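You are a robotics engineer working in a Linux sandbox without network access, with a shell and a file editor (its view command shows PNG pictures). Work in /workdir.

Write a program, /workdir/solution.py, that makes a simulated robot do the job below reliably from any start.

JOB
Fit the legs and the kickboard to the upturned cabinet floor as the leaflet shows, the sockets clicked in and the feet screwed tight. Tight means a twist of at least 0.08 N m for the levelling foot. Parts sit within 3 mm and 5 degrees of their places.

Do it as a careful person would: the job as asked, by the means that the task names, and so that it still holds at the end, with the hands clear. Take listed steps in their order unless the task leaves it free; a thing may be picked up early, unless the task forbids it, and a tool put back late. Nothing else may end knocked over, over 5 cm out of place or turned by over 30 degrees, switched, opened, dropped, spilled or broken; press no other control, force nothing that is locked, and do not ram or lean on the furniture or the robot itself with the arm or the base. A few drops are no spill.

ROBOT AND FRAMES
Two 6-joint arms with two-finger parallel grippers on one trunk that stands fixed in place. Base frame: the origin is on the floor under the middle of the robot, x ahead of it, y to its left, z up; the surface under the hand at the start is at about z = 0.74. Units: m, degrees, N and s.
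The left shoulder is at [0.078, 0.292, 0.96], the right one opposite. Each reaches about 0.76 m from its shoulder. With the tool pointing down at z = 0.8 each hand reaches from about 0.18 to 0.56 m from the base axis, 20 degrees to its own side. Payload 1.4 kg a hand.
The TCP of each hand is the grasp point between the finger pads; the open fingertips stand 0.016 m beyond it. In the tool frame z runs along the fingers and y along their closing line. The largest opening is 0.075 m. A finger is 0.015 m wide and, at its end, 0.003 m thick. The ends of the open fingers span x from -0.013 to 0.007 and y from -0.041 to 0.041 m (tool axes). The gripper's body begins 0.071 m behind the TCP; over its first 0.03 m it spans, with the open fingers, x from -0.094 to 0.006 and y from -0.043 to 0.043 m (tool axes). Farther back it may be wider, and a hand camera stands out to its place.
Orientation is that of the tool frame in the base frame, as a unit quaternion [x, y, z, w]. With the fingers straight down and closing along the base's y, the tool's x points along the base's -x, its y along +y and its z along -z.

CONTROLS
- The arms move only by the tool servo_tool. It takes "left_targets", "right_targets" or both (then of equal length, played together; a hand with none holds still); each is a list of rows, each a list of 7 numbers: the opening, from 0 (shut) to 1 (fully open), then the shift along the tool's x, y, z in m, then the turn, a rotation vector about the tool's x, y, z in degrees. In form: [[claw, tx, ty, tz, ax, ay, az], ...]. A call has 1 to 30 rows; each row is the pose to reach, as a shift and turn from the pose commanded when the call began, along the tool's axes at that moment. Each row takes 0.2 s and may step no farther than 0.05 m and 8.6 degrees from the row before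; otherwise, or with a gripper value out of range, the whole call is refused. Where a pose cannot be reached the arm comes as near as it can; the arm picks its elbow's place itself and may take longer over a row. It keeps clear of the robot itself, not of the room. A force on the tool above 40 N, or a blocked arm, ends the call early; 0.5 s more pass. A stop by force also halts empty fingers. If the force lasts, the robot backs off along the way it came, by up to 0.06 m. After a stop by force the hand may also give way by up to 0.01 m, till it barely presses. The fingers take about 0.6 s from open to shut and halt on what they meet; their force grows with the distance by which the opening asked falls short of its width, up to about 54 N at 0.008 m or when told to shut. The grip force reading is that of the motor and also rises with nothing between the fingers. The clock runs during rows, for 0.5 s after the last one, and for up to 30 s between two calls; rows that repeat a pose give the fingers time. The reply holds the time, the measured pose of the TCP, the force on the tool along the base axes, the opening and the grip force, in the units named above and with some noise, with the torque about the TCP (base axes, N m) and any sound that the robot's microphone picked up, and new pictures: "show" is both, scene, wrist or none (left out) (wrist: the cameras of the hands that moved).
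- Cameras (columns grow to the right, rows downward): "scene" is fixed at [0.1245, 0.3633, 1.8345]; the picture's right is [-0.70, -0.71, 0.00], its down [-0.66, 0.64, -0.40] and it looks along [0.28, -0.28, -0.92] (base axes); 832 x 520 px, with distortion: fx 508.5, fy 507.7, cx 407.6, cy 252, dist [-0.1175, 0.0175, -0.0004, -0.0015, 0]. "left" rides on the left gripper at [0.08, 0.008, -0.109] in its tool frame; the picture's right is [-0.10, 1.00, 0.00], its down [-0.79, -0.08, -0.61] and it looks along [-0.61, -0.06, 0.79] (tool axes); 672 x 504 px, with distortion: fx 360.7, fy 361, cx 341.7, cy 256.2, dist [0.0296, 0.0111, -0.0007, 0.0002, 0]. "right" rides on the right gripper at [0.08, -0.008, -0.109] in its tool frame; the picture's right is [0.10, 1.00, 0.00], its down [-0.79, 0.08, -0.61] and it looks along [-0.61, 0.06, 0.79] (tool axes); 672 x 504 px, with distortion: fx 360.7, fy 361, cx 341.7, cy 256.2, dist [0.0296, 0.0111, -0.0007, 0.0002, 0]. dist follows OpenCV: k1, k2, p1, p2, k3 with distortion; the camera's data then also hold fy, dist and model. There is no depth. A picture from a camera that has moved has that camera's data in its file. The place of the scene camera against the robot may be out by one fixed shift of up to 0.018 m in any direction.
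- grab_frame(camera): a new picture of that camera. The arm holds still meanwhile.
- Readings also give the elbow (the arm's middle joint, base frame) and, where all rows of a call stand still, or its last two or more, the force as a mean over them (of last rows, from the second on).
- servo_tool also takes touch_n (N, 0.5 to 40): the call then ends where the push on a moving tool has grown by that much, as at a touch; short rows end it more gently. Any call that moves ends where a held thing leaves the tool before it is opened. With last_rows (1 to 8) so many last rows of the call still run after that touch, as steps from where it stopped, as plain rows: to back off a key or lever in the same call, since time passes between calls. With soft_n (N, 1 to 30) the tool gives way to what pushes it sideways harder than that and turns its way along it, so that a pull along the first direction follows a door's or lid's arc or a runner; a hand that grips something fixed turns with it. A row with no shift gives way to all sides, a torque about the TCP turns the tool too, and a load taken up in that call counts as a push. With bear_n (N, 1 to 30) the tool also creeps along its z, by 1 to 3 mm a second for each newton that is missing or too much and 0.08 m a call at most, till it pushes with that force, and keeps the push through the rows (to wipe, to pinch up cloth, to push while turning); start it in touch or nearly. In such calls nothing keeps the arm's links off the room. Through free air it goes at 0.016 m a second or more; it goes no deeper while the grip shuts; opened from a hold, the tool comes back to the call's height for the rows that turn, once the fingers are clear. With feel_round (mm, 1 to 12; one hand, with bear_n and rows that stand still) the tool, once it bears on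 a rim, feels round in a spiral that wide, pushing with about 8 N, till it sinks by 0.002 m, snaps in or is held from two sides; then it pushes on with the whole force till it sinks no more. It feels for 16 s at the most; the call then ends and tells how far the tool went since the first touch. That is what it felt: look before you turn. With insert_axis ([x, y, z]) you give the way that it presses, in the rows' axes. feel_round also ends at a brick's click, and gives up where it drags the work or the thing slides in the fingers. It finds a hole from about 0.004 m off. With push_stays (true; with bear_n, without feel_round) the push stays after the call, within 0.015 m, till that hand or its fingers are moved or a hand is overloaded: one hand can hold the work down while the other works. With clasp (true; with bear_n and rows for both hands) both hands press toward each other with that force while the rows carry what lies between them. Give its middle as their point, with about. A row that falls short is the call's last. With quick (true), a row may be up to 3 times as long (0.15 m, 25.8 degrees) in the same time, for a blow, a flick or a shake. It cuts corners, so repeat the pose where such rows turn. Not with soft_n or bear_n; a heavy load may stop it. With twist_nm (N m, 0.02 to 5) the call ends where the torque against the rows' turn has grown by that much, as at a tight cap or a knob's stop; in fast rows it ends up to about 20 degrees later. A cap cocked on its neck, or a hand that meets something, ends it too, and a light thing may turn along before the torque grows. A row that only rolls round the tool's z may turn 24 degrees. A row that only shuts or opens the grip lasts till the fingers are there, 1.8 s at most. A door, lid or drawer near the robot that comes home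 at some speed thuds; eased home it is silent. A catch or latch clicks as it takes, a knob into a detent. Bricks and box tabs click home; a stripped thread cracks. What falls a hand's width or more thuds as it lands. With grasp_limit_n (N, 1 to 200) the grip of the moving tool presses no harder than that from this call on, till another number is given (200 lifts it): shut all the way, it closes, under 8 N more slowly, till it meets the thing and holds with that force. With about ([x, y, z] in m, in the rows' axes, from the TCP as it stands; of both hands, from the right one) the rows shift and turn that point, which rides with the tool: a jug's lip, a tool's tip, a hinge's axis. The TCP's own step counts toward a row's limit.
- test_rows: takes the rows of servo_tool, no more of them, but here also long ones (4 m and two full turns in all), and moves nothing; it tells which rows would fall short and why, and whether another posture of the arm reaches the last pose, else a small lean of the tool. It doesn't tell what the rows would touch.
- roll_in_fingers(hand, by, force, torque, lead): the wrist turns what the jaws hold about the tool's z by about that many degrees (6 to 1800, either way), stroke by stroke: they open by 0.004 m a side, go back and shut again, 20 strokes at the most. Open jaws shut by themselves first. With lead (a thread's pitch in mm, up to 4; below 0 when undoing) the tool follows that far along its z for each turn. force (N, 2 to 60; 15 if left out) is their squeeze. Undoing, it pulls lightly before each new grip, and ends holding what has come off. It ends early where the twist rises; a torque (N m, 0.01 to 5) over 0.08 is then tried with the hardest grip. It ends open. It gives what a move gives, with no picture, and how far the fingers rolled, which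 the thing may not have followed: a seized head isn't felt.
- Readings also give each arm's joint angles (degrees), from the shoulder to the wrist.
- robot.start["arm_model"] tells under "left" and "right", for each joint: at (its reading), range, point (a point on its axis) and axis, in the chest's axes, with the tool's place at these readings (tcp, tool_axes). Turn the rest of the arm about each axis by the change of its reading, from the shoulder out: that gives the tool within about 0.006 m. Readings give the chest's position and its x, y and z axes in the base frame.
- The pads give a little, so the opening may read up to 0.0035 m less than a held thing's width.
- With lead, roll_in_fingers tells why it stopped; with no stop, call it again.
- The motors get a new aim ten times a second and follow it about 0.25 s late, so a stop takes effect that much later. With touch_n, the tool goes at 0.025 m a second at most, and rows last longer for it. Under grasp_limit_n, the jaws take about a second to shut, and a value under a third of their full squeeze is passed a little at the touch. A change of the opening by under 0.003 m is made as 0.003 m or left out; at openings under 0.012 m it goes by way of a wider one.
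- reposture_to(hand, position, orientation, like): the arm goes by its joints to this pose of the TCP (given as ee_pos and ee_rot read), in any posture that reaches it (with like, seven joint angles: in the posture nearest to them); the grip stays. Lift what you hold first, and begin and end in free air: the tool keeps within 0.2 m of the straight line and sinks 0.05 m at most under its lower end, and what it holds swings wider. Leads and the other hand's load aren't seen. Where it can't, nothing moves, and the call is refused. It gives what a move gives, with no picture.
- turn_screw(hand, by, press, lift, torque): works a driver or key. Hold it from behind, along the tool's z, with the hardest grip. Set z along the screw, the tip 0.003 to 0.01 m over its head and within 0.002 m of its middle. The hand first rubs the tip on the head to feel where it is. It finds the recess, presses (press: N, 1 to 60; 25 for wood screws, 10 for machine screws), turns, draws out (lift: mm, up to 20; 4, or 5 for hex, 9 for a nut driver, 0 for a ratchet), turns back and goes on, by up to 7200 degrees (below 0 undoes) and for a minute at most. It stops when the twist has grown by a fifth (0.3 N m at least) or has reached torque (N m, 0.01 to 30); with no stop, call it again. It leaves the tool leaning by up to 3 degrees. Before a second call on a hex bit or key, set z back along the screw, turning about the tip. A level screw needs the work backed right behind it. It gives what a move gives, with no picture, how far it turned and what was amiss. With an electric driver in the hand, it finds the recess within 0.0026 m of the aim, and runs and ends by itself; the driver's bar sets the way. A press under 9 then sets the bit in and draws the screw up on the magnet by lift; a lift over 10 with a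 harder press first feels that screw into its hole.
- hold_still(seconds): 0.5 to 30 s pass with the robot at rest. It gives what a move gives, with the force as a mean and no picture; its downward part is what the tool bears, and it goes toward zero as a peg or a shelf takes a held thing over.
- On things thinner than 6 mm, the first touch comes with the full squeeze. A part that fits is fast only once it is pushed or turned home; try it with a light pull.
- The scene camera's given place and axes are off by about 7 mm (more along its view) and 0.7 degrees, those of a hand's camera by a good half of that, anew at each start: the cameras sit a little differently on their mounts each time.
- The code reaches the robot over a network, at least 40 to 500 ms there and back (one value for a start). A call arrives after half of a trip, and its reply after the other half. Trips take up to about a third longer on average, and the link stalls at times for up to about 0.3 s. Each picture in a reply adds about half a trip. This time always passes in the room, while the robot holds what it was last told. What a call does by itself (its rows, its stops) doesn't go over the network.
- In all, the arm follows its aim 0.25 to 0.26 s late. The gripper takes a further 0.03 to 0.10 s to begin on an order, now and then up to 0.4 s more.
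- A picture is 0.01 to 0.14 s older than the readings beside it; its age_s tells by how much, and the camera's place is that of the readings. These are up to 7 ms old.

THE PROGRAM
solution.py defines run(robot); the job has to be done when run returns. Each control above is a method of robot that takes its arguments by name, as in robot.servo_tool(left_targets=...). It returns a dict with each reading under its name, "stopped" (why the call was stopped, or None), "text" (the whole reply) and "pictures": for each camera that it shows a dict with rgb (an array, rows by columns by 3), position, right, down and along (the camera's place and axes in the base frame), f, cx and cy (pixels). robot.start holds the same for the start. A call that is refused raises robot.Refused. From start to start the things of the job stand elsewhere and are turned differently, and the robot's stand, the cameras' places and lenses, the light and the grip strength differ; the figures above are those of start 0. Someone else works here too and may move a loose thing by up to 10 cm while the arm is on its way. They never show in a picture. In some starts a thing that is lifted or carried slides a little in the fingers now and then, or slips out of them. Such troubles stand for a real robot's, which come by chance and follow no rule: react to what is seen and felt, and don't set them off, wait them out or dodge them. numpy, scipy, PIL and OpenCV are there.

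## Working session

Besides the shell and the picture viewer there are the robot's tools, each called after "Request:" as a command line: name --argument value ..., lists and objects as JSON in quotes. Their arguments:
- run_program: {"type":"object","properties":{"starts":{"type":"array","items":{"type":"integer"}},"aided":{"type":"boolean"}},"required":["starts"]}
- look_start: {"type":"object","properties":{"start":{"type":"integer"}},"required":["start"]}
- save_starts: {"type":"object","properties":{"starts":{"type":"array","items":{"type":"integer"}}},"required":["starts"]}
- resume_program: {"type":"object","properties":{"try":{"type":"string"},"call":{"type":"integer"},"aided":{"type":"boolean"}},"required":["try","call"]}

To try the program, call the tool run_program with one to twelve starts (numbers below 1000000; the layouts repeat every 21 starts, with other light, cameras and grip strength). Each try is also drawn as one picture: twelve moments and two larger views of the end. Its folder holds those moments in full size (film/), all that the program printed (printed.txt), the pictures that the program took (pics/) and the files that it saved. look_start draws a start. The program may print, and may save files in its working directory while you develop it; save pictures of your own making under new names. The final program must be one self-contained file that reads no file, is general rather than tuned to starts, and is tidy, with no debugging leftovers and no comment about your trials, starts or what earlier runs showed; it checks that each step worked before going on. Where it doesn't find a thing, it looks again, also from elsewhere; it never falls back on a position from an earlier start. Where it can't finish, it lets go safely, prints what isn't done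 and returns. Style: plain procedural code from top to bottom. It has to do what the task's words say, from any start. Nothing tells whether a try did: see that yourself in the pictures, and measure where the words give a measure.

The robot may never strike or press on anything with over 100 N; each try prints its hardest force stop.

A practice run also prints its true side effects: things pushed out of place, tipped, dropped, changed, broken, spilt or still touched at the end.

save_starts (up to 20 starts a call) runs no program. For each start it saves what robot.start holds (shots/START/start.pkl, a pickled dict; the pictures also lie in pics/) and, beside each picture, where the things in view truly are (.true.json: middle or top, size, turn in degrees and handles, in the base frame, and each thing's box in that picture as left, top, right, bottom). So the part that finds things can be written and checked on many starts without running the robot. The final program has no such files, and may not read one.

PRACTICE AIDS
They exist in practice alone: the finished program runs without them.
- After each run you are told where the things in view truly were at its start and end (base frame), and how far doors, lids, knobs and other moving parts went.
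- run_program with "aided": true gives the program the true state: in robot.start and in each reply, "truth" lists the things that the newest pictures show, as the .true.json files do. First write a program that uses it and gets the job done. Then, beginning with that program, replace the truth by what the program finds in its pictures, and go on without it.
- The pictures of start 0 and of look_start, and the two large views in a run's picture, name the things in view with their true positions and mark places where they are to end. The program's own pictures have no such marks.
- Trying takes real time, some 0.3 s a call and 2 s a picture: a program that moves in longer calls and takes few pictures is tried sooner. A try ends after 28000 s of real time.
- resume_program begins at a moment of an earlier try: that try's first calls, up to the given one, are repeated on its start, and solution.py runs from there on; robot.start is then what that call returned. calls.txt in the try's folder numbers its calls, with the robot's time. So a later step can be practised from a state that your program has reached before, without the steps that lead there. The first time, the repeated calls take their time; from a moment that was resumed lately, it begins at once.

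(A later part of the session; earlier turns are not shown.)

```bash
cd /workdir; cat src/p60_planning* src/p90_run*
```

```text
# ---------------------------------------------------------------- planning moves

PAD = np.array([-0.002, 0.0, 0.008])
SIGHT_LINE = np.linspace((0.08, 0.0, -0.13), PAD, 12)
# Per part: its width in the fingers, how low on it their tips may go, the least height of the
# pads' middle, how much higher the very tips still hold it, and the grip force.
HOLDS = {"socket": (0.046, 0.0185, 0.027, 0.008, 200), "leg": (0.032, 0.05, 0.06, 0.023, 200),
         "clip": (0.042, 0.003, 0.008, 0.003, 22), "foot": (0.053, 0.042, 0.052, 0.009, 200),
         "board": (0.016, 0.093, 0.1, 0.0, 200)}
# Per part: its height over the floor when it is home, how far above that it enters, and how
# far off it may be there.
FITS = {"socket": (-0.010, 0.010, 0.0013), "leg": (0.0057, 0.0223, 0.002),
        "clip": (0.028, 0.073, 0.0013), "foot": (0.0703, 0.030, 0.002),
        "board": (0.0, 0.032, 0.002)}
# Per part: in how many turns it fits, the most that the hand may slant while fitting it, and the
# most strain.
LIMITS = {"socket": (4, 29, 0.2), "leg": (4, 41, 0.34), "clip": (1, 41, 0.34),
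          "foot": (12, 41, 0.34), "board": (1, 91, 0.9)}
SIDE_REST = {"socket": 105 * DEG, "leg": 90 * DEG, "foot": 88 * DEG}


def open_width(kind):
    return float(np.clip(HOLDS[kind][0] + 0.02, 0.045, WIDEST))


def reach_width(kind):
    """The opening for taking a part up; the board isn't seen on the last of the way."""
    return 0.066 if kind == "board" else open_width(kind)


def grip_choices(kind):
    """Rows of yaw, pitch, shift (mm), whether only the tips hold, and what the choice costs."""
    if kind == "board":
        return [(yaw, pitch, shift, 0, (shift / 240) ** 2) for yaw, pitch, shift in
                product((0, 180), range(-60, 61, 3), range(-50, 51, 10))]
    yaws = [yaw for yaw in np.arange(0, 360, 7.5) if kind != "clip" or abs(yaw % 180 - 90) < 38]
    pitches = range(-40, 61, 4) if kind == "clip" else range(-135, 136, 5)
    rows = [(yaw, pitch, 0, 0, 0.0) for yaw, pitch in product(yaws, pitches)]
    for shift, cost, least in ((0, 0.06, 0), (8, 0.09, 0), (15, 0.14, 0), (-6, 0.2, 50),
                               (-10, 0.3, 55)):
        rows += [(yaw, pitch, shift, 1, cost) for yaw, pitch in product(yaws, range(least, 76, 3))]
    return rows


def grips_of(kind):
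    """Tool poses, in a part's frame, that hold it, and their costs."""
    width, low, middle, spare, _ = HOLDS[kind]
    yaw, pitch, shift, shallow, cost = np.array(grip_choices(kind), float).T
    turns = hand_turn(yaw * DEG, pitch * DEG)
    depth = -(turns @ (np.array([(-0.010, 0, 0.016), (0.007, 0, 0.016)]) - PAD).T)[:, 2].min(1)
    pads = np.c_[MM * shift * np.cos(yaw * DEG), MM * shift * np.sin(yaw * DEG),
                 np.maximum(low + depth, middle) + shallow * spare]
    grips = frame(turns, pads) @ frame(place=-PAD)
    balls = hand_balls(width + 0.004)
    gap = distance_to({"kind": kind, "pose": np.eye(4)}, apply(grips, balls[:, :3])) - balls[:, 3]
    good = (gap.min(1) > 0) & (gap[:, -len(BODY_BALLS):].min(1) > 0.003)
    return grips[good], cost[good]


GRIPS = {kind: grips_of(kind) for kind in HOLDS}


def home_of(kind, seat, turn=0.0):
    """A part's fitted pose in the floor's frame."""
    place = np.array([0, 0.0985, 0]) if kind == "board" else SEATS[seat]
    return frame(rot_z(turn), place + FITS[kind][0] * UP)


def backed_off(tools, distance):
    """Tool poses drawn back, halfway between straight up and along the fingers."""
    return shifted(tools, distance * unit(UP - tools[..., :3, 2]))


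def is_tippy(thing):
    return thing["kind"] in ("leg", "foot", "board", "leaflet") and "seat" not in thing


def strain(hand, tools, opening, things, rise=0.035, slack=0.0, most=np.inf):
    """What it costs the hand to work at each tool pose and over it; infinite where it can't.

    most limits the cost of the posture itself. With a slack of 1, the margins that a plan keeps
    may be used up.
    """
    shape, tools = tools.shape[:-2], tools.reshape(-1, 4, 4)
    things = [dict(thing, tippy=is_tippy(thing)) for thing in things]
    cost = np.full(len(tools), np.inf)
    keep = np.nonzero(leeway(joints_for(hand, tools)) > (1.5 - 3.5 * slack) * DEG)[0]
    q, above = joints_for(hand, tools[keep]), joints_for(hand, shifted(tools[keep], rise * UP))
    pads, wrist = apply(tools[keep], PAD), chain(hand, q)[1][:, 3:5, :2]
    total = (np.linalg.norm(wrist - pads[:, None, :2], axis=-1).sum(1) + 0.02 * np.abs(q[:, 5])
             + 0.03 * np.maximum(1 - leeway(q) / (10 * DEG), 0)
             + 0.5 * np.maximum(48 * DEG - np.minimum(q, above)[:, 2], 0))
    gap = np.where((leeway(above) > -(1 + 3.5 * slack) * DEG) & (total < most), 1.0, -1.0)
    backed = joints_for(hand, backed_off(tools[keep], 0.025))
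    for postures in (q, backed, above, backed - RUN_UP):
        clear = np.nonzero(gap > -0.003 * slack)[0]
        for part in np.array_split(clear, len(clear) // 4000 + 1) if len(clear) else []:
            outer, own = clearance(hand, postures[part], opening, things)
            gap[part] = np.min([gap[part], outer, own / 1.7], 0)
    for board in (thing for thing in things if thing["kind"] == "board"):
        total += 0.3 * (distance_to(board, apply(tools[keep], SIGHT_LINE)).min(-1) < 0.003)
    for failed in WORLD["failed"]:
        total += 0.08 * ((np.linalg.norm(pads - failed[:3, 3], axis=1) < 0.07)
                         & ((tools[keep, :3, :3] * failed[:3, :3]).sum((1, 2)) > 2.9))
    total += 0.45 * np.maximum(1 - gap / 0.008, 0) ** 2
    cost[keep] = np.where(gap > -0.003 * slack, total, np.inf)
    return cost.reshape(shape)


def turns_of(kind):
    return np.arange(LIMITS[kind][0]) * 2 * np.pi / LIMITS[kind][0]


def seat_costs(hand, thing, seat, grips, slack=0.0):
    """Per turn of the part and grip, the cost of fitting it at a seat."""
    kind = thing["kind"]
    things = [t for t in obstacles(thing) if t.get("seat") != seat or kind in ("leg", "board")]
    upright = grips[:, 2, 2] < -np.cos((LIMITS[kind][1] + 8 * slack) * DEG)
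    costs = np.full((LIMITS[kind][0], len(grips)), np.inf)
    tools = (WORLD["floor"]["pose"] @ home_of(kind, seat, turns_of(kind)))[:, None] @ grips[upright]
    costs[:, upright] = strain(hand, tools, open_width(kind), things, FITS[kind][1] + 0.012, slack,
                               LIMITS[kind][2] + 0.25 * slack)
    return costs


def pick_costs(hand, thing, poses, grips, slack=0.0):
    """Per pose of a part and grip, the cost of taking it up or putting it down there."""
    tools = poses[..., None, :, :] @ grips
    slant = np.abs(tools[..., 2, 1])
    level = slant < np.sin(np.where(poses[..., None, 2, 2] < 0.96, 36, 8 + 12 * slack) * DEG)
    costs = np.full(level.shape, np.inf)
    costs[level] = 0.4 * strain(hand, tools[level], reach_width(thing["kind"]), obstacles(thing),
                                slack=slack)
    return costs + 0.4 * slant + 2.5 * np.maximum(STRAIGHT - joints_for(hand, tools)[..., 2], 0)


def takings(thing):
    """The poses in which a part can be taken.

    The board's top may be drawn near in its stand. Where that isn't enough the fingers lean more,
    and the board swings into line with them as it comes out.
    """
    pose = thing["pose"]
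    if not any(distance_to(stand, pose[:3, 3]) < 0 for stand in things_of("stand")):
        return pose[None]
    side, low, high = np.sign(pose[0, 1]), frame(place=0.012 * UP), frame(place=0.1 * UP)
    leans = np.clip(6 * DEG - side * np.arcsin(pose[2, 1]), 0, 7 * DEG) * np.array([0, 0.5, 1])
    poses = pose @ low @ frame(rot_x(side * leans)) @ inverse(low)
    swung_out = poses[-1] @ high @ frame(rot_x(side * np.arange(12, 21, 2) * DEG)) @ inverse(high)
    return np.concatenate([poses, swung_out]) if WORLD["slack"] else poses


def skew_of(thing, poses):
    """By how much the fingers meet a part too far askew if they take it as in these poses."""
    angles = np.arccos(np.minimum(poses[..., :3, 2] @ thing["pose"][:3, 2], 1))
    return np.maximum(angles - 10 * DEG, 0)


def taking_costs(hand, thing, grips):
    """Per way of taking a part and grip, the cost; fingers that are askew must take its middle."""
    poses = takings(thing)
    skew = skew_of(thing, poses)[:, None]
    costs = pick_costs(hand, thing, poses, grips, WORLD["slack"]) + 1.2 * skew
    return np.where((skew > 0) & (np.abs(apply(grips, PAD)[:, 0]) > 0.011), np.inf, costs)


def picks_of(thing):
    """Per hand and grip, the cost of taking a part from where it is."""
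    grips, costs = GRIPS[thing["kind"]]
    return {hand: taking_costs(hand, thing, grips).min(0) + costs for hand in HANDS}


def fits_of(thing, seat):
    """Per hand and grip, the cost of fitting a part at a seat."""
    grips, costs = GRIPS[thing["kind"]]
    firm = costs < 0.1
    fits = {hand: np.full(len(grips), np.inf) for hand in HANDS}
    for hand in HANDS:
        fits[hand][firm] = (seat_costs(hand, thing, seat, grips[firm], WORLD["slack"] / 2).min(0)
                            + 7 * costs[firm])
    return fits


def is_fallen(thing):
    return tilt_of(thing["pose"]) > 20 * DEG


def board_rests(board):
    """Poses in which the board can stand free on the table, the roomiest first."""
    places = level_grid(*AREA, 0.04).reshape(-1, 3)
    poses = frame(rot_z(np.arange(0, 360, 15) * DEG)[:, None], places).reshape(-1, 4, 4)
    borne = apply(poses, [(-0.1, 0, 0), (0.1, 0, 0)])[..., :2]
    poses = poses[(borne @ WORLD["ground"][:, :2].T + WORLD["ground"][:, 2]).max((1, 2)) < 0.01]
    spine = apply(poses, box(np.linspace(-0.17, 0.17, 12), [0], (0.01, 0.06)))
    gap = np.min([distance_to(t, spine).min(1) - 0.02 * (t["kind"] in COUNTS)
                  for t in obstacles(board) + [TRUNK]], 0)
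    order = np.argsort(-np.minimum(gap, 0.08) + WORLD["random"].uniform(0, 0.02, len(gap)))
    return poses[order[gap[order] > 0.025][:500]]


def rest_poses(thing):
    """Poses in which a part can be put down: the small ones on the cabinet floor's free middle."""
    kind, pose = thing["kind"], thing["pose"]
    if kind == "board":
        return board_rests(thing)
    spots = apply(WORLD["floor"]["pose"], box((-0.035, 0.035), (-0.075, -0.025, 0.025, 0.075), [0]))
    for other in obstacles(thing, WORLD["floor"]):
        spots = spots[distance_to(other, spots + 0.02 * UP) > 0.045]
    tilts = [np.eye(3)]
    if is_fallen(thing) and kind in SIDE_REST:
        tilts.append(rot_x(SIDE_REST[kind]) @ rot_z(np.arctan2(pose[2, 0], pose[2, 1])))
    poses = np.array([resting(kind, rot_z(yaw * DEG) @ tilt)
                      for tilt in tilts for yaw in range(0, 360, 15)])
    poses = shifted(poses, -middle_of({"kind": kind, "pose": poses}) * (1, 1, 0))
    return shifted(poses, spots[:, None]).reshape(-1, 4, 4)


def some_of(costs, count):
    """Indices of some cheap choices, not all alike."""
    order = np.argsort(costs + WORLD["random"].uniform(0, 0.06, len(costs)))[:count]
    return order[np.isfinite(costs[order])]


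def staged_plan(thing, picks, fits):
    """The first move of the cheapest way to a seat that puts the part down on the way."""
    poses, (grips, costs) = rest_poses(thing), GRIPS[thing["kind"]]
    level = (np.abs((thing["pose"] @ grips)[:, 2, 1]) < np.sin(4 * DEG)) & (costs == 0)
    chosen = {hand: np.unique(np.concatenate([some_of(picks[hand], 60), some_of(fits[hand], 90),
                                              np.nonzero(level & is_fallen(thing))[0]]))
              for hand in HANDS}
    rests = {hand: pick_costs(hand, thing, poses, grips[chosen[hand]], WORLD["slack"] / 2)
             for hand in HANDS}
    to_go = np.full(len(poses), np.inf)
    for _ in range(3):
        onward = {hand: np.minimum(fits[hand][chosen[hand]], 0.3 + (rests[hand] + to_go[:, None])
                                   .min(0, initial=np.inf)) + costs[chosen[hand]] for hand in HANDS}
        to_go = np.min([(rests[hand] + onward[hand]).min(1, initial=np.inf) for hand in HANDS], 0)
    plan, least = None, np.inf
    for hand in HANDS:
        total = picks[hand][chosen[hand]] + rests[hand] + to_go[:, None]
        if total.min(initial=np.inf) < least:
            least, (pose, grip) = total.min(), peak(-total)
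            plan = {"hand": hand, "thing": thing, "seat": None, "pose": poses[pose],
                    "grip": grips[chosen[hand][grip]]}
    return plan


def plan_move(things, seats):
    """The next move: share the parts out to the seats, and serve the farthest seat first."""
    picks = [picks_of(thing) for thing in things]
    fits = [fits_of(things[0], seat) for seat in seats]
    direct = np.array([[[pick[hand] + fit[hand] for hand in HANDS] for fit in fits]
                       for pick in picks])
    staged = np.array([[0.7 + min(min(pick[hand].min() for hand in HANDS), 5)] for pick in picks])
    table = np.minimum(direct.min((2, 3)), staged)
    ahead = apply(WORLD["floor"]["pose"], SEATS[seats])[:, 0]
    for i, j in sorted(zip(*linear_sum_assignment(table)), key=lambda pair: -ahead[pair[1]]):
        plan = staged[i, 0] <= table[i, j] < 5 and staged_plan(things[i], picks[i], fits[j])
        if plan:
            return plan
        if np.isfinite(direct[i, j].min()):
            side, grip = peak(-direct[i, j])
            return {"hand": HANDS[side], "thing": things[i], "seat": seats[j],
                    "grip": GRIPS[things[i]["kind"]][0][grip]}
    return None


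def loose_parts(*but):
    return [t for t in obstacles(*but) if t["kind"] in COUNTS and "seat" not in t]


def aside_plan(thing):
    """A move that puts a part out of the way."""
    return staged_plan(thing, picks_of(thing), fits_of(thing, 2))


def clearing_plan(things, seats):
    """A move that takes away what keeps the hands from these parts."""
    everything = WORLD["things"]
    middles = np.array([middle_of(thing) for thing in things])
    for blocker in sorted(loose_parts(*things), key=lambda t: distance_to(t, middles).min())[:4]:
        WORLD["things"] = obstacles(blocker)
        freed = plan_move(things, seats)
        WORLD["things"] = everything
        plan = freed and aside_plan(blocker)
        if plan:
            return plan
    return None


def next_move(kind, seats):
    """The next move toward fitting parts of a kind; a part that lies on a seat goes first."""
    homes = WORLD["floor"]["pose"] @ np.array([home_of(kind, seat) for seat in seats])
    points = apply(np.vstack([homes, over(homes, FITS[kind][1])]), SKINS[kind])
    blockers = [t for t in loose_parts() if distance_to(t, points).min() < 0.004]
    things = blockers[:1] or [t for t in loose_parts() if t["kind"] == kind]
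    if not things:
        raise RuntimeError("a %s isn't to be found" % kind)
    for WORLD["slack"] in (0.0, 0.5, 1.0):
        if things[0]["kind"] == kind:
            plan = plan_move(things, seats) or clearing_plan(things, seats)
        else:
            plan = aside_plan(things[0])
        if plan:
            return plan
    raise RuntimeError("no hand can take a %s to its place" % kind)


# ---------------------------------------------------------------- the job

STEPS = {"socket": (0, 1, 2, 3), "leg": (0, 1, 2, 3), "clip": (2, 3), "foot": (0, 1, 2, 3),
         "board": (0,)}


def glance():
    """Take the floor's place from the first pictures, if they show it."""
    for hand in HANDS:
        view = hand_view(hand, WORLD["reply"])
        fit = None if WORLD["floor"] else sight_floor(view)
        if fit:
            know_floor(view, fit)


def take_stock():
    """Calibrate the arms, if they aren't yet, and find all things anew."""
    for hand in HANDS:
        if not ARMS[hand]["calibrated"]:
            park(other_hand(hand))
            calibration_tour(hand)
    survey()


def free_seats(kind):
    return [seat for seat in STEPS[kind] if not fitted(kind, seat)]


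def loose_feet():
    return [foot for foot in things_of("foot") if "seat" in foot and not foot.get("tight")]


def next_step():
    """Do the next thing that the leaflet asks for."""
    WORLD["plan"] = {}
    if loose_feet():
        screw_tight(loose_feet()[0])
        return
    kind = next(kind for kind in STEPS if free_seats(kind))
    plan = next_move(kind, free_seats(kind))
    dbg_plan(plan)  #D
    WORLD["plan"] = plan
    if not pick(plan):
        return
    if plan["seat"] is None:
        put_down(plan["hand"], plan["pose"])
    elif kind == "board":
        fit_board(plan["hand"])
    else:
        fit_part(plan["hand"], plan["seat"])


def set_aside(hand):
    """Put down what the hand still holds: in a good place, or else on what is straight below."""
    kind = ARMS[hand]["held"]["thing"]["kind"]
    try:
        if on_thread(hand):
            let_go(hand)
        else:
            lift_clear(hand)
            put_down(hand)
    except RuntimeError:
        if ARMS[hand]["held"] and holds(hand, kind):
            way = joints_for(hand, over(tool_now(hand), -np.arange(0, 0.4, 0.004)))
            sweep(hand, way[:np.argmax(room(hand, way) < 0) + 1], 0.2)


def empty_hands():
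    for hand, arm in ARMS.items():
        if arm["held"] and holds(hand, arm["held"]["thing"]["kind"]):
            set_aside(hand)
        arm["held"] = None
        if arm["claw"] < 0.5:
            set_claw(hand, min(max(arm["opening"] + 0.02, 0.045), WIDEST))
            glide(hand, raised(hand, 0.04))


def undone():
    missing = ["%d x %s not fitted" % (len(free_seats(kind)), kind)
               for kind in STEPS if free_seats(kind)]
    return missing + ["a foot not tight"] * len(loose_feet())


def run(robot):
    begin(robot)
    glance()
    dbg_resume(robot)  #D
    troubles = 0
    for _ in range(100):
        try:
            if WORLD["known"]:
                dbg_state("step")  #D
                next_step()
            else:
                empty_hands()
                take_stock()
        except (RuntimeError, robot.Refused) as trouble:
            print("Trouble: %s." % trouble)
            dbg("TROUBLE", trouble)  #D
            WORLD["failed"] += [tool_now(hand) for hand in HANDS]
            WORLD["known"], troubles = False, troubles + 1
        if troubles > 12 or not undone():
            break
    try:
        empty_hands()
        for hand in HANDS:
            park(hand)
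    except (RuntimeError, robot.Refused) as trouble:
        print("The hands aren't clear: %s." % trouble)
    print("Not done: " + ", ".join(undone()) + "." if undone() else "All parts are fitted.")
```

```bash
cd /workdir; cat src/p65_handling* src/p80_board*
```

```text
# ---------------------------------------------------------------- taking up and putting down

NARROW = (5, 4, 3, 2)
SURE = {"socket": 0.82, "leg": 0.82, "clip": 0.72, "foot": 0.72}


def better(*fits):
    return max(fits, key=lambda fit: fit["share"])


def measure(view, thing, slack, reaches=(22, 11, 5, 3, 2)):
    """Fit a thing in a view. A wide search may catch on other edges, so a narrow one competes."""
    fit = fit_turned([view], thing, slack, reaches)
    if fit["share"] < 0.88:
        fit = better(fit, fit_turned([view], thing, slack, NARROW))
    dbg_fit("m", [view], [thing], surroundings(thing), fit)  #D
    return fit


def standing(pose, height):
    return frame(rot_z(yaw_of(pose)), (*pose[:2, 3], height))


def sight_part(view, thing):
    """Where a view has a part that is at rest; one that hardly shows is taken to be as it was."""
    fit = measure(view, thing, slack_of(thing) * (2, 2, 2, 1, 1, 1))
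    if fit["edges"] < 25:
        return thing["pose"]
    if fit["share"] < 0.52:
        raise RuntimeError("a %s isn't where it was" % thing["kind"])
    return fit["pose"]


def holds(hand, kind):
    allowed = {"foot": 0.008, "board": 0.011}.get(kind, 0.005)
    return abs(ARMS[hand]["opening"] + 0.001 - HOLDS[kind][0]) < allowed


def grasp(hand, kind, force):
    reply = relax(hand, claw=0.0, rest=5, grasp_limit_n=force)
    for _ in range(3):
        if reply[hand + "_grasp_force"] < min(force / 2, 20):
            reply = set_claw(hand, 0.0, 3)
    dbg_arm("shut", hand)  #D
    if not holds(hand, kind):
        set_claw(hand, reach_width(kind))
        raise RuntimeError("the fingers missed the %s" % kind)


def follow_up(planned, seen, kind):
    """The planned pose of a part, put where it is seen; a round one keeps its turn."""
    if kind in ("clip", "board"):
        return seen
    axis = np.cross(planned[:3, 2], seen[:3, 2])
    return frame(turn_of(axis) @ planned[:3, :3], seen[:3, 3])


def look_before(hand, thing, tool):
    """Go toward a part and look at it. Returns its pose as the camera has it."""
    kind = thing["kind"]
    if kind == "board":
        top = apply(thing["pose"], box((-0.15, 0.15), [0], [0.115]))
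        q = best_lookout(hand, [[thing]], top)
    else:
        q = joints_for(hand, backed_off(tool, 0.05))
        q = q if leeway(q) > -2 * DEG else joints_for(hand, drawn_up(hand, tool, 0.04))
    reply = travel(hand, q, claw=reach_width(kind) / WIDEST, rest=2, show="wrist")
    view = hand_view(hand, reply)
    return sight_board(view, thing["pose"], False) if kind == "board" else sight_part(view, thing)


def look_again(hand, reply, thing):
    """The pose of a part between the fingers, if the camera shows it well; else as it was."""
    if thing["kind"] == "board":
        return thing["pose"]
    fit = measure(hand_view(hand, reply), thing, slack_of(thing) / 2, (10, 5, 3, 2))
    if fit["edges"] > 60 and fit["share"] < 0.4:
        raise RuntimeError("a %s isn't where it was" % thing["kind"])
    return fit["pose"] if fit["share"] > 0.75 and fit["count"] > 30 else thing["pose"]


def reach_round(hand, thing, planned, grip):
    """Line the open fingers up just over a part, and bring them down beside it."""
    kind = thing["kind"]
    tool = follow_up(planned, thing["pose"], kind) @ grip
    balls, backs = hand_balls(0.0), np.arange(0.012, 0.055, 0.004)[:, None]
    gap = distance_to(thing, apply(backed_off(tool, backs), balls[:, :3])) - balls[:, 3]
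    back = backs[(gap[:-1].min(1) < 0.003).sum()]
    for allowed in (0.002, 0.003, 0.004):
        reply = run_in(hand, joints_for(hand, backed_off(tool, back)), show="wrist")
        thing["pose"] = look_again(hand, reply, thing)
        tool = follow_up(planned, thing["pose"], kind) @ grip
        dbg_arm("poised %.0f" % (back[0] / MM), hand, backed_off(tool, back))  #D
        miss = (inverse(backed_off(tool, back)) @ tool_now(hand))[:3, 3]
        if np.abs(miss * (0.3, 1, 0.3)).max() < allowed:
            break
    for allowed in (0.003, 0.004, 0.005):
        reply = unhindered(hand, glide(hand, tool, 0.12, rest=2, show="wrist"))
        thing["pose"] = look_again(hand, reply, thing)
        tool = follow_up(planned, thing["pose"], kind) @ grip
        dbg_arm("at grasp", hand, tool)  #D
        if np.linalg.norm((inverse(tool) @ tool_now(hand))[:3, 3] * (1, 0.6, 1)) < allowed:
            break


def pick(plan):
    """Take a part up, looking at it on the way down. Tells whether it was where the plan had it."""
    hand, thing, grip = plan["hand"], plan["thing"], plan["grip"]
    kind, planned = thing["kind"], thing["pose"]
    costs = taking_costs(hand, thing, grip[None])[:, 0]
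    taken = takings(thing)[costs.argmin()]
    askew = skew_of(thing, taken) > 0
    park(other_hand(hand))
    seen = look_before(hand, thing, taken @ grip)
    thing["pose"] = frame(seen[:3, :3], (*seen[:2, 3], planned[2, 3]))
    change = step_between(planned, thing["pose"])
    turned = abs(wrap(change[5], 2 * np.pi / LIMITS[kind][0])) > 12 * DEG
    if np.linalg.norm(change[:3]) > 0.007 or tilt_of(inverse(planned) @ seen) > 7 * DEG or (
            turned and kind != "foot" and not is_fallen(thing)):
        return False
    if kind == "board":
        seen = shifted(taken, change[:3])
        travel(hand, joints_for(hand, backed_off(seen @ grip, 0.04)))
    sighted = dict(thing, pose=seen)
    reach_round(hand, sighted, planned, grip)
    grasp(hand, kind, 25 if askew else HOLDS[kind][4])
    held = inverse(tool_now(hand)) @ sighted["pose"]
    held[1, 3] -= apply(held, apply(grip, PAD))[1]
    ARMS[hand]["held"] = {"thing": thing, "grip": held}
    if askew:
        ease_out(hand)
    lift_clear(hand)
    return True


def ease_out(hand):
    """Draw a board that is held askew out of its stand; it swings into line as it comes.

    It slips from the fingers if its top is too far back, and jams if that is too far forward.
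    """
    start = tool_now(hand)
    goal, inward = start, unit(start[:3, 1] * (1, 1, 0)) * -np.sign(start[0, 1])
    for _ in range(25):
        height = tool_now(hand)[2, 3]
        dbg_arm("ease", hand, goal)  #D
        if height > start[2, 3] + 0.024:
            set_claw(hand, 0.0, 6, grasp_limit_n=HOLDS["board"][4])
            return
        if ARMS[hand]["opening"] > 0.0205:
            goal = shifted(goal, 0.003 * inward)
        elif goal[2, 3] < height + 0.05:
            goal = shifted(goal, 0.006 * UP - 0.002 * inward * np.sign(goal[2, 3] - height - 0.008))
        else:
            break
        unhindered(hand, follow(hand, joints_for(hand, goal)))
    raise RuntimeError("the board sticks in its stand")


def drawn_up(hand, tool, rise):
    """A tool pose drawn straight up, and tipped as far as the arm's reach needs it."""
    across, tips = chain(hand, joints_for(hand, tool))[2][1], np.arange(0, 19, 2) * DEG
    poses = np.array([moved(tool, np.r_[rise * UP, -tip * across]) for tip in tips])
    q = joints_for(hand, poses)
    spare = np.minimum(leeway(q) + 3 * DEG, q[:, 2] - 30 * DEG)
    return poses[(np.minimum(spare, 0) - 0.2 * tips).argmax()]


def raised(hand, rise):
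    return drawn_up(hand, tool_now(hand), rise)


def lift_clear(hand):
    """Raise the held part until it is out of whatever it stood in or on."""
    kind = ARMS[hand]["held"]["thing"]["kind"]
    rises = np.arange(0.035, 0.1, 0.005)
    points = apply(over(part_now(hand), rises), SKINS[kind])
    spare = np.min([distance_to(t, points).min(1) for t in obstacles()], 0)
    goal = raised(hand, rises[np.argmax(spare > 0.012)])
    unhindered(hand, glide(hand, goal, 0.2))
    dbg_arm("lifted", hand, goal)  #D
    if goal[2, 3] - tool_now(hand)[2, 3] > 0.022:
        raise RuntimeError("the %s doesn't come up" % kind)


def part_now(hand):
    return tool_now(hand) @ ARMS[hand]["held"]["grip"]


def tool_for(hand, part):
    return part @ inverse(ARMS[hand]["held"]["grip"])


def over(pose, height):
    return shifted(pose, np.multiply.outer(height, UP))


def height_over(hand, pose):
    return part_now(hand)[2, 3] - pose[2, 3]


def measure_grip(view, search=True):
    """Find how the part sits in the fingers; it may have slid or swung. Tells if it was found."""
    held = ARMS[view["hand"]]["held"]
    kind, fits = held["thing"]["kind"], []
    slides = np.arange(0, 0.043 if kind == "leg" else 0.015, 0.007)
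    for swing, slide in product((0, 10, -10, 20, -20), slides) if search else [(0, 0)]:
        pose = view["tool"] @ frame(rot_y(swing * DEG)) @ held["grip"]
        thing = {"kind": kind, "pose": shifted(pose, -slide * UP)}
        fits.append(measure(view, thing, np.r_[spread(4, 2.3)[:5], 0.05 if search else 0.02]))
        if fits[-1]["share"] > SURE[kind]:
            break
    fit = better(*fits)
    found = fit["share"] > SURE[kind] - 0.2 * search
    if found:
        held["grip"] = inverse(view["tool"]) @ fit["pose"]
    return found


def showing_place(hand, part):
    """A posture near to that pose of the held part, where its outline shows best."""
    held = ARMS[hand]["held"]
    shifts = np.vstack([prism(circle(0.06, 10), 0, 0.015), prism(circle(0.03, 5), 0.02, 0.05)])
    postures = joints_for(hand, tool_for(hand, shifted(part, shifts)))
    scores = np.minimum(room(hand, postures) - 0.012, np.minimum(leeway(postures) + 2 * DEG, 0))
    merits = (1 - 4 * shifts[:, 2]) * np.clip(postures[:, 2] / STRAIGHT, 0, 1) ** 3
    for k in np.nonzero(scores == 0)[0]:
        view = view_from(hand, postures[k])
        thing = {"kind": held["thing"]["kind"], "pose": view["tool"] @ held["grip"]}
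        channels = visible_edges(view, [thing], drawn(), 10)[2]
        scores[k] = (1 / (channels ** 2).sum(1)).sum() * merits[k]
    return postures[scores.argmax()]


def show_part(hand, near):
    """Measure the held part near a pose."""
    kind = ARMS[hand]["held"]["thing"]["kind"]
    view = hand_view(hand, travel(hand, showing_place(hand, near), rest=2, show="wrist"))
    if not holds(hand, kind) or not measure_grip(view):
        raise RuntimeError("the %s isn't in the fingers as it was" % kind)


def lower(hand, pose, height, force, side=0.0, step=0.002, **options):
    """Take the held part down to a height over a pose, with a push of that force."""
    kind, start = ARMS[hand]["held"]["thing"]["kind"], height_over(hand, pose)
    heights = np.linspace(start, height, int(abs(start - height) / step) + 3)[1:]
    postures = joints_for(hand, tool_for(hand, over(pose, heights)))
    load = jacobian(hand, postures[-1], pose[:3, 3])[:3].T @ (side - force * UP)
    reply = follow(hand, postures, load=load, rest=2, **options)
    dbg_part("lower %.0f %s" % (height / MM, force), hand, pose)  #D
    if not holds(hand, kind):
        raise RuntimeError("the %s has left the fingers" % kind)
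    return reply


def let_go(hand):
    """Open without strain on the part, and draw the hand up. Returns the view from there."""
    thing = ARMS[hand]["held"]["thing"]
    thing["pose"], ARMS[hand]["held"] = part_now(hand), None
    relax(hand)
    goal = raised(hand, 0.045)
    set_claw(hand, open_width(thing["kind"]))
    dbg_arm("open", hand)  #D
    return hand_view(hand, unhindered(hand, glide(hand, goal, rest=2, show="wrist")))


def best_rest(hand, wanted=None):
    """The wanted pose for putting the held part down, unless another suits the grip far better."""
    held = ARMS[hand]["held"]
    poses = rest_poses(dict(held["thing"], pose=part_now(hand)))
    poses = poses if wanted is None else np.concatenate([wanted[None], poses])
    costs = pick_costs(hand, held["thing"], poses, inverse(held["grip"])[None], 1.0)[:, 0]
    if wanted is not None:
        costs += 0.3 * np.linalg.norm(poses - wanted, axis=(1, 2)) ** 0.5
    if not np.isfinite(costs.min(initial=np.inf)):
        raise RuntimeError("there is no place to put the %s down" % held["thing"]["kind"])
    return poses[costs.argmin()]


def put_down(hand, wanted=None):
    """Set the held part down, to take it anew."""
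    thing = ARMS[hand]["held"]["thing"]
    pose = best_rest(hand, wanted)
    if thing["kind"] == "board":
        show_board(hand, over(pose, 0.05), [])
    else:
        show_part(hand, over(pose, 0.04))
    pose = best_rest(hand, pose)
    travel(hand, joints_for(hand, tool_for(hand, over(pose, 0.025))), 0.6)
    run_in(hand, joints_for(hand, tool_for(hand, over(pose, 0.006))))
    for height in (-0.001, -0.003, -0.005):
        if height > -0.004 or height_over(hand, pose) > 0.001:
            lower(hand, pose, height, 0)
    view = let_go(hand)
    thing["pose"] = frame(pose[:3, :3], (*thing["pose"][:2, 3], pose[2, 3]))
    if thing["kind"] == "board":
        seen = sight_board(hand_view(other_hand(hand)), thing["pose"], False)
    else:
        seen = sight_part(view, thing)
    thing["pose"] = frame(seen[:3, :3], (*seen[:2, 3], pose[2, 3]))


# ---------------------------------------------------------------- the kickboard

RAILS = np.array([(-0.115, -0.01, 0.022), (0.115, -0.01, 0.022)])


def best_lookout(hand, groups, points):
    """A clear posture from which the camera measures groups of things best at two points.

    Distances from the camera come out less true, so it shouldn't look along the points' line.
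    """
    postures = lookouts(hand, points.mean(0), (0.2, 0.45), 6000)
    postures = postures[room(hand, postures) > 0.04][:140]
    doubts = []
    for q in postures:
        view = view_from(hand, q)
        doubt = (0.003 * (view["pose"][:3, 3] - points.mean(0)) @ unit(points[1] - points[0])) ** 2
        for group in groups:
            others = drawn(*sum(groups, []), WORLD["floor"]) + sum(
                (other for other in groups if other is not group), [])
            edges, normals, _ = visible_edges(view, group, others, 14, 8.0)
            rows = edge_rows(view, edges, normals, points.mean(0))
            spreads = np.linalg.inv(rows.T @ rows + np.diag(spread(20, 5) ** -2))
            for point in points - points.mean(0):
                carry = np.c_[np.eye(3), np.cross(point, np.eye(3))]
                doubt += np.trace(carry @ spreads @ carry.T)
        doubts.append(doubt)
    if not doubts:
        raise RuntimeError("the %s camera has no place to look from" % hand)
    dbg("lookout", len(doubts), np.sqrt(np.sort(doubts)[:3] / len(points)) / MM, (view_from(hand, postures[np.argmin(doubts)])["pose"][:3, 3] - points.mean(0)) / MM)  #D
    return postures[np.argmin(doubts)]


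def floor_group():
    return floor_things(WORLD["floor"]["pose"]) + [
        t for t in obstacles() if "seat" in t and t["kind"] in ("socket", "leg")]


def sight_board(view, pose, with_floor):
    """The board's pose as a view has it; with the floor in view too, it is set against that."""
    board = {"kind": "board", "pose": pose}
    fits = []
    for sag in (0, 4, -4, 8, -8):
        fits.append(measure(view, dict(board, pose=pose @ frame(rot_y(sag * DEG))), spread(10, 4)))
        if fits[-1]["share"] > 0.68:
            break
    fit = better(*fits)
    if fit["share"] < 0.5:
        raise RuntimeError("the board isn't where it should be")
    if not with_floor:
        return fit["pose"]
    floor = floor_near(view, 2, [dict(board, pose=fit["pose"])])
    return WORLD["floor"]["pose"] @ inverse(floor) @ fit["pose"]


def watch_board(hand, with_floor=True):
    """Measure the held board with the other hand's camera."""
    if not holds(hand, "board"):
        raise RuntimeError("the board has left the fingers")
    pose = sight_board(hand_view(other_hand(hand)), part_now(hand), with_floor)
    ARMS[hand]["held"]["grip"] = inverse(tool_now(hand)) @ pose


def show_board(hand, pose, groups):
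    """Carry the board to a pose, and have the other hand's camera watch it."""
    park(other_hand(hand))
    travel(hand, joints_for(hand, tool_for(hand, pose)), 0.4)
    board = {"kind": "board", "pose": part_now(hand)}
    lookout = best_lookout(other_hand(hand), [[board]] + groups, apply(pose, RAILS))
    travel(other_hand(hand), lookout, rest=2)
    watch_board(hand, bool(groups))


def rail_misses(pose, target):
    """How far each of the board's rails is from its place, in the floor's axes."""
    return apply(inverse(WORLD["floor"]["pose"]) @ pose, RAILS) - apply(target, RAILS)


def slide_on(hand, target):
    """Lean the board on the clips' heads and let its rails down over them. Tells if both went."""
    for _ in range(6):
        waiting = WORLD["floor"]["pose"] @ shifted(target, (0, 0.005, FITS["board"][1]))
        run_in(hand, joints_for(hand, tool_for(hand, waiting)))
        watch_board(hand)
        miss = rail_misses(part_now(hand), target)
        dbg("waiting", (miss / MM).round(1).tolist())  #D
        if abs(miss[:, 0].mean()) < 0.002 and np.ptp(miss[:, 1:], axis=0).max() < 0.004:
            break
    for height, push in ((0.028, 0), (0.022, 0), (0.016, 0), (0.011, 0), (0.005, 0), (-0.001, 2)):
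        floor = WORLD["floor"]["pose"]
        lower(hand, floor @ target, height, push, -1.5 * floor[:3, 1] * (height > 0.01), 0.001)
        watch_board(hand)
        miss = rail_misses(part_now(hand), target)
        dbg("sliding", height / MM, (miss / MM).round(1).tolist())  #D
        if miss[:, 2].max() > max(height + 0.007, 0.016):
            return False
    return miss[:, 2].max() < 0.004 and np.abs(miss[:, 1]).max() < 0.0055


def fit_board(hand):
    """Slide the held board down on the clips, and see that it stays."""
    board, target = ARMS[hand]["held"]["thing"], best_target(hand, 0)
    poses = WORLD["floor"]["pose"] @ shifted(target, box([0], (0.02, 0.014, 0.008), [0.045]))
    elbows = joints_for(hand, tool_for(hand, poses))[:, 2]
    show_board(hand, poses[np.minimum(elbows, 36 * DEG).argmax()], [floor_group()])
    for _ in range(5):
        if slide_on(hand, target):
            break
        lower(hand, WORLD["floor"]["pose"] @ target, FITS["board"][1] + 0.006, 0)
        watch_board(hand)
    else:
        raise RuntimeError("the board doesn't go down on the clips")
    let_go(hand)
    board["pose"] = sight_board(hand_view(other_hand(hand)), board["pose"], True)
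    dbg("board", (rail_misses(board["pose"], target) / MM).round(1).tolist())  #D
    if seated_pose("board", 0, inverse(WORLD["floor"]["pose"]) @ board["pose"]) is None:
        raise RuntimeError("the board hasn't stayed in its place")
    board["seat"] = 0
```

```bash
cd /workdir; cat src/p55_survey*
```

```text
# ---------------------------------------------------------------- finding the things on the table

def level_grid(low, high, step):
    """Points on the table between two corners, in rows along y."""
    xs, ys = (np.arange(a, b, step) for a, b in zip(low, high))
    return np.stack(np.meshgrid(xs, ys, [TABLE], indexing="ij"), -1)[:, :, 0]


CELL = 0.005
PLACES = level_grid(*AREA, CELL)
LEVELS = (np.arange(28) + 0.7) * CELL
COUNTS = {"socket": 4, "leg": 4, "clip": 2, "foot": 4, "board": 1}
# The ways in which a thing may lie: tilt, and the range and step of its headings.
RESTS = {"socket": [(0, 90, 15), (180, 90, 15), (105, 360, 20)],
         "leg": [(0, 1, 1), (90, 360, 15)],
         "foot": [(0, 1, 1), (180, 1, 1), (50, 360, 20), (68, 360, 20), (85, 360, 20)],
         "clip": [(0, 360, 15)], "board": [(0, 180, 3)], "block": [(0, 90, 3)],
         "leaflet": [(0, 180, 2)], "floor": [(0, 180, 2)]}


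def survey_postures(hand, count, earlier):
    """Postures whose pictures show the hand's side of the table from sides not yet seen."""
    cells = level_grid(*AREA, 0.04).reshape(-1, 3) + 0.03 * UP
    cells = cells[(SIDE[hand] * cells[:, 1] > -0.03) & (cells[:, 0] < 0.79 + 0.07 * SIDE[hand])]
    aims = cells[WORLD["random"].integers(len(cells), size=5000)]
    postures = high_and_clear(hand, lookouts(hand, aims, (0.28, 0.5), len(aims)), 0.935)
    cameras = np.array([*(tool_at(hand, postures) @ ARMS[hand]["seat"]),
                        *(view["pose"] for view in earlier)])
    local = apply(inverse(cameras), cells)
    x, y = np.moveaxis(local[..., :2] / np.maximum(local[..., 2:], 0.01), -1, 0)
    rays = cells - cameras[:, None, :3, 3]
    worth = ((np.abs(x) < 0.8) & (y > -0.6) & (y < np.where(np.abs(x) > 0.5, 0.05, -0.13))
             ) * np.minimum(0.4 / np.linalg.norm(rays, axis=-1), 1) ** 2
    rays, chosen = unit(rays), []
    for thing in things_of("board", "leaflet") + [TRUNK] * bool(earlier):
        for back in np.arange(0, 0.25, 0.015):
            worth *= distance_to(thing, cells - back * rays) > 0
    taken = list(range(len(postures), len(cameras)))
    while len(chosen) < count:
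        if not taken:
            chosen.append(np.argmax(worth[:len(postures)].sum(1)))
        k = taken.pop() if taken else chosen[-1]
        worth = worth * (1 - np.sqrt(worth[k] / (worth.max(0) + 1e-9))
                         * np.clip(0.9 - np.linalg.norm(rays - rays[k], axis=-1), 0.45, 1))
    return list(postures[chosen])


def survey_tour(hand, count, earlier):
    todo, views = survey_postures(hand, count, earlier), []
    while todo:
        near = int(np.argmin([np.abs(q - posture(hand)).sum() for q in todo]))
        views.append(hand_view(hand, travel(hand, todo.pop(near), claw=1.0, rest=2, show="wrist")))
    return views


def colour_maps(view, things):
    """Where a view shows each colour, and how far it sees there before a known thing; half size."""
    red, green, blue = cv2.split(cv2.GaussianBlur(colours_of(view), (0, 0), 1.0)[::2, ::2] + 0.02)
    rays = to_rays(view, 2 * np.indices(red.shape)[::-1].reshape(2, -1).T) @ view["pose"][:3, :3]
    met = cast(view, things + view["own"], rays[:, :2])
    material, depth, _ = (values.reshape(red.shape) for values in met)
    level = (red + green + blue) / 3
    dark, cool, verdant = level < 0.36, red < 1.18 * blue, green > 1.06 * red
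    masks = {GREEN: verdant & ~dark, WOOD: red > 1.16 * green,
             WHITE: (red < 1.25 * blue) & ~verdant & (material != WHITE),
             BLACK: dark | cool & ~verdant & ((level < 0.55) | (material != WHITE))}
    maps = {colour: np.where(ndimage.maximum_filter(mask, 2), 1, np.where(dark, 0, -1))
            for colour, mask in masks.items()}
    return maps, np.where(ndimage.maximum_filter(material == HAND, 9),
                          ndimage.minimum_filter(depth, 9), ndimage.minimum_filter(depth, 3))


def volumes(views, things, colours):
    """Per colour and cell over the table, how well the views agree that the cell is of it."""
    points = (PLACES[:, :, None] + LEVELS[:, None] * UP).reshape(-1, 3).astype(np.float32)
    hits, misses = np.zeros((2, len(colours), len(points)), np.float32)
    for view in views:
        maps, depth = colour_maps(view, things)
        back = inverse(view["pose"]).astype(np.float32)
        x, y, z = back[:3, :3] @ points.T + back[:3, 3:]
        seen = np.nonzero((np.abs(x) < z) & (np.abs(y) < 0.75 * z))[0]
        pixels = to_pixels(view, np.c_[x[seen], y[seen]] / z[seen, None])
        inside = inside_picture(view, pixels, 2)
        seen, (column, row) = seen[inside], np.rint(pixels[inside] / 2).astype(int).T
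        weight = np.minimum(0.45 / z[seen], 1) ** 2 * (z[seen] < depth[row, column])
        for k, colour in enumerate(colours):
            value = maps[colour][row, column]
            hits[k, seen] += weight * (value > 0)
            misses[k, seen] += weight * (value < 0)
    agreement = np.exp(-misses / (0.6 + 0.12 * hits)) * (hits + 0.2) / (hits + 0.6)
    return agreement.reshape(len(colours), *PLACES.shape[:2], len(LEVELS))


def corners(kind):
    return np.vstack([piece["points"] for piece in SHAPES[kind]])


def resting(kind, turn):
    """The pose in which a thing, turned so, just touches the level plane z = 0."""
    return frame(turn, -(corners(kind) @ turn.T)[:, 2].min() * UP)


def template(kind, pose, levels):
    """Weights on cells: for those inside the thing, against those just outside of it."""
    points = apply(pose, corners(kind))
    half = int(np.abs(points[:, :2]).max() / CELL) + 4
    across = np.arange(-half, half + 1) * CELL
    cells = np.stack(np.meshgrid(across, across, levels[levels < points[:, 2].max() + 0.016],
                                 indexing="ij"), -1)
    local = apply(inverse(pose), cells.reshape(-1, 3))
    gap = np.min([(local @ piece["planes"][:, :3].T + piece["planes"][:, 3]).max(1)
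                  for piece in SHAPES[kind]], 0).reshape(cells.shape[:3])
    inside, shell = gap < 0.0005, (gap > 0.005) & (gap < 0.014)
    return (inside / inside.sum() - shell / shell.sum()).astype(np.float32)


def ground_at(points):
    """The height of what a part would stand on: table, cabinet floor, block or a hole in it."""
    ground = np.full(points.shape[:-1], TABLE)
    for thing in things_of("floor", "block"):
        local = np.abs(apply(inverse(thing["pose"]), points)[..., :2])
        if thing["kind"] == "floor":
            ground[(local < (0.17, 0.12)).all(-1)] = FLOOR_TOP
        else:
            ground[(local < 0.078).all(-1)] = TABLE + 0.041
            ground[np.linalg.norm(local - 0.04, axis=-1) < 0.008] = TABLE + 0.012
    return ground


def match(volume, kind, rest, levels=slice(None)):
    """For each place on the table, the best score of a way to lie, and the pose that has it."""
    tilt, period, step = rest
    poses = np.array([resting(kind, rot_z(yaw * DEG) @ rot_x(tilt * DEG))
                      for yaw in range(0, period, step)])
    ground = ground_at(PLACES) - TABLE
    raises = np.rint(ground / CELL).astype(int)
    scores = np.zeros((len(poses), *ground.shape))
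    for pose, score in zip(poses, scores):
        weights = np.moveaxis(template(kind, pose, LEVELS[levels]), 2, 0)
        for raised in np.unique(raises):
            slabs = np.moveaxis(volume[:, :, raised:][:, :, levels], 2, 0)
            score += (raises == raised) * sum(
                cv2.filter2D(slab, -1, weight, borderType=cv2.BORDER_REPLICATE)
                for slab, weight in zip(slabs, weights))
    return scores.max(0), shifted(poses[scores.argmax(0)], PLACES + ground[..., None] * UP)


def peak(scores):
    return np.unravel_index(scores.argmax(), scores.shape)


def surroundings(thing):
    """The things that show round a thing; one of its kind in about its place is the same."""
    middle = middle_of(thing)
    return [t for t in drawn(thing)
            if t["kind"] != thing["kind"] or np.linalg.norm(middle_of(t) - middle) > 0.02]


def fit_turned(views, thing, slack, reaches):
    """Fit a thing's edges; a leg's spigot and a foot's flats hardly show how they are turned."""
    others = surroundings(thing)
    fit = fit_edges(views, [thing], others, slack, reaches)
    free = fit["share"] > 0.5 and slack[5] > 0.03
    turns = {"leg": (-30, 30), "foot": (-10, 10)}.get(thing["kind"], ()) if free else ()
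    return max([fit] + [fit_edges(views, [dict(thing, pose=fit["pose"] @ frame(rot_z(turn * DEG)))],
                                  others, slack, (4, 3, reaches[-1])) for turn in turns],
               key=lambda fit: fit["share"])


def slack_of(thing):
    """How far a thing at rest may be from where it is thought to be."""
    if thing["kind"] == "board":
        return spread(10, 4)
    if abs(thing["pose"][2, 2]) < np.cos(10 * DEG):
        return spread(10, 12)
    return np.array([0.01, 0.01, 0.001, 0.004, 0.004, 0.2])


def confirm(views, thing, slack=None):
    """Fit a thing in the views that show it best, with the share and count of agreeing edges."""
    others, slack = surroundings(thing), slack_of(thing) if slack is None else slack
    counts = np.array([len(visible_edges(view, [thing], others, 4, 6.0)[0]) for view in views])
    views = [views[k] for k in np.argsort(-counts)[:5] if counts[k] > max(0.4 * counts.max(), 4)]
    placed = dict(thing, pose=fit_turned(views, thing, slack, (12, 8, 5, 3))["pose"])
    fits = [fit_edges([view], [placed], others, slack / 3, (4, 2), spacing=2.0) for view in views]
    dbg("confirm", thing["kind"], (middle_of(placed) / MM).round(), tilt_of(placed["pose"]) / DEG, np.mean([f["share"] for f in fits] or [0.0]))  #D
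    return dict(placed, share=np.mean([fit["share"] for fit in fits] or [0.0]),
                count=sum(fit["count"] for fit in fits), edges=sum(fit["edges"] for fit in fits))


def find_fixture(views, volume, kind, levels):
    """Add the block or the board, from the best places of its colour."""
    scores, poses = match(volume, kind, RESTS[kind][0], levels)
    for _ in range(8):
        pose = poses[peak(scores)]
        thing = max((confirm(views, {"kind": kind, "pose": pose @ frame(rot_z(turn))})
                     for turn in (0, np.pi)), key=lambda thing: thing["count"] * thing["share"])
        if thing["share"] > 0.58:
            WORLD["things"].append(thing)
            return
        scores[np.linalg.norm(PLACES - pose[:3, 3], axis=-1) < 0.02] = 0


def overlaps(thing, depth):
    points = np.vstack([apply(thing["pose"], SKINS[thing["kind"]]), middle_of(thing)])
    return any(distance_to(other, points).min() < -depth for other in obstacles(thing)
               if other["kind"] in COUNTS or other["kind"] == "stand")


def best_part(views, guesses, least):
    found = [confirm(views, thing) for thing in guesses if not overlaps(thing, 0.008)]
    return max((thing for thing in found if thing["share"] > least and not overlaps(thing, 0.005)),
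               key=lambda thing: thing["share"], default=None)


def swung(thing, angle):
    """The thing turned about the vertical through its middle."""
    middle = middle_of(thing)
    return dict(thing, pose=frame(rot_z(angle), middle) @ shifted(thing["pose"], -middle))


def find_parts(views, volume, least):
    """Add the loose parts, the clearest first; at each place all likely ways to lie compete.

    least is the share of edges that have to agree for a part that isn't upright.
    """
    maps = []
    for kind in ("socket", "leg", "clip", "foot"):
        for rest in RESTS[kind] * (len(things_of(kind)) < COUNTS[kind]):
            scores, poses = match(volume, kind, rest)
            maps.append((kind, rest[0], scores, poses, middle_of({"kind": kind, "pose": poses})))
    for thing in things_of(*COUNTS):
        for _, _, scores, _, middles in maps:
            scores[distance_to(thing, middles) < 0.004] = 0
    for _ in range(60):
        maps = [m for m in maps if len(things_of(m[0])) < COUNTS[m[0]] and m[2].max() > 0.28]
        if not maps:
            break
        most, middle = max(((m[2].max(), m[4][peak(m[2])]) for m in maps), key=lambda pair: pair[0])
        upright, fallen = [], []
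        for kind, tilt, scores, poses, middles in maps:
            apart = np.linalg.norm((middles - middle)[..., :2], axis=-1)
            place = peak(scores * (apart < 0.02))
            if scores[place] > 0.65 * most:
                (fallen if tilt else upright).append({"kind": kind, "pose": poses[place]})
            scores[apart < 0.012] = 0
        dbg("part", (middle / MM).round(), most)  #D
        turned = [swung(thing, turn * DEG) for thing in fallen for turn in range(45, 360, 45)
                  if tilt_of(thing["pose"]) < 3 and most > 0.45]
        thing = (best_part(views, upright, 0.78 - 0.25 * most) or best_part(views, fallen, least)
                 or best_part(views, turned, least))
        if thing:
            WORLD["things"].append(thing)
            for _, _, scores, _, middles in maps:
                scores[distance_to(thing, middles) < 0.012] = 0


def things_of(*kinds):
    return [t for t in WORLD["things"] if t["kind"] in kinds]


def middle_of(thing):
    points = corners(thing["kind"])
    return apply(thing["pose"], (0, 0, (points[:, 2].min() + points[:, 2].max()) / 2))


def check_things(views):
    """Forget the parts that aren't where they were; the one at hand has to show that it is."""
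    for thing in things_of(*COUNTS):
        found = confirm(views, thing)
        unseen = found["edges"] < 60 and thing is not WORLD["plan"].get("thing")
        if found["share"] < (0.3 if "seat" in thing else 0.6) and not unseen:
            WORLD["things"] = obstacles(thing)
        elif "seat" not in thing and found["share"] >= 0.6:
            thing["pose"] = found["pose"]


def check_seat(views):
    """Look whether the part at hand has ended on its seat, fitted or not."""
    thing, seat = WORLD["plan"].get("thing"), WORLD["plan"].get("seat")
    if seat is None or "seat" in thing:
        return
    kind, floor = thing["kind"], WORLD["floor"]["pose"]
    home = floor @ home_of(kind, seat, yaw_of(inverse(floor) @ thing["pose"]))
    everything, WORLD["things"] = WORLD["things"], obstacles(thing)
    found = better(*(confirm(views, {"kind": kind, "pose": over(home, height)}, spread(4, 3))
                     for height in np.arange(0, FITS[kind][1] + 0.005, 0.009)))
    if found["share"] < 0.66:
        WORLD["things"] = everything
        return
    pose = seated_pose(kind, seat, inverse(floor) @ found["pose"])
    WORLD["things"].append(found if pose is None else dict(found, pose=pose, seat=seat))


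def find_things(views, last):
    """Find what is missing; on the last look, doubtful finds count too."""
    if not (things_of("block") and things_of("board")):
        green, wood = volumes(views, drawn(), (GREEN, WOOD))
        if not things_of("block"):
            find_fixture(views, wood, "block", slice(5, 12, 2))
        if not things_of("board"):
            find_fixture(views, green, "board", slice(1, None, 4))
    if things_of("board") and not things_of("stand"):
        WORLD["things"].append({"kind": "stand",
                                "pose": standing(things_of("board")[0]["pose"], TABLE)})
    if not things_of("leaflet"):
        white, = volumes(views, drawn(), (WHITE,))
        scores, poses = match(white, "leaflet", RESTS["leaflet"][0], slice(0, 3))
        dbg("leaflet", scores.max(), poses[peak(scores)][:2, 3], yaw_of(poses[peak(scores)]) / DEG)  #D
        if scores.max() > 0.2:
            WORLD["things"].append({"kind": "leaflet", "pose": poses[peak(scores)]})
    for least in (0.82, 0.7) if last else (0.82,):
        if missing_parts():
            find_parts(views, volumes(views, drawn(), (BLACK,))[0], least)


def missing_parts():
    return [kind for kind, count in COUNTS.items() if len(things_of(kind)) < count]


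def refind_floor(views):
    """Follow the floor if it has been moved; one that is far off is found by its white."""
    before = WORLD["floor"]["pose"]
    found = confirm(views, WORLD["floor"])
    if found["share"] < 0.66:
        white, = volumes(views, things_of("leaflet", "board", "block") + [TRUNK], (WHITE,))
        scores, poses = match(white, "floor", RESTS["floor"][0], slice(0, 1))
        pose = poses[peak(scores)]
        turn = yaw_of(before) + wrap(yaw_of(pose) - yaw_of(before), np.pi)
        move_floor(frame(rot_z(turn), (*pose[:2, 3], FLOOR_TOP)))
        found = better(found, confirm(views, WORLD["floor"]))
    if found["share"] < 0.6:
        move_floor(before)
        raise RuntimeError("the cabinet floor isn't to be found")
    move_floor(standing(found["pose"], FLOOR_TOP))


def survey():
    """Look over the table, and again from other places while something is missing."""
    views, WORLD["views"] = [place_view(view) for view in WORLD["views"]], []
    for tours, count in enumerate((10, 6, 6)):
        for hand in HANDS[::-1]:
            park(other_hand(hand))
            views += survey_tour(hand, count, views if tours else [])
        dbg_views(views)  #D
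        if not tours and WORLD["ground"] is not None:
            refind_floor(views)
            check_seat(views)
            check_things(views)
        find_things(views, tours == 2)
        dbg_world()  #D
        if not missing_parts():
            break
    if WORLD["ground"] is None:
        points = np.vstack([apply(t["pose"], corners(t["kind"])) for t in WORLD["things"]])
        WORLD["ground"] = ConvexHull(points[:, :2]).equations
    WORLD["known"] = True
```

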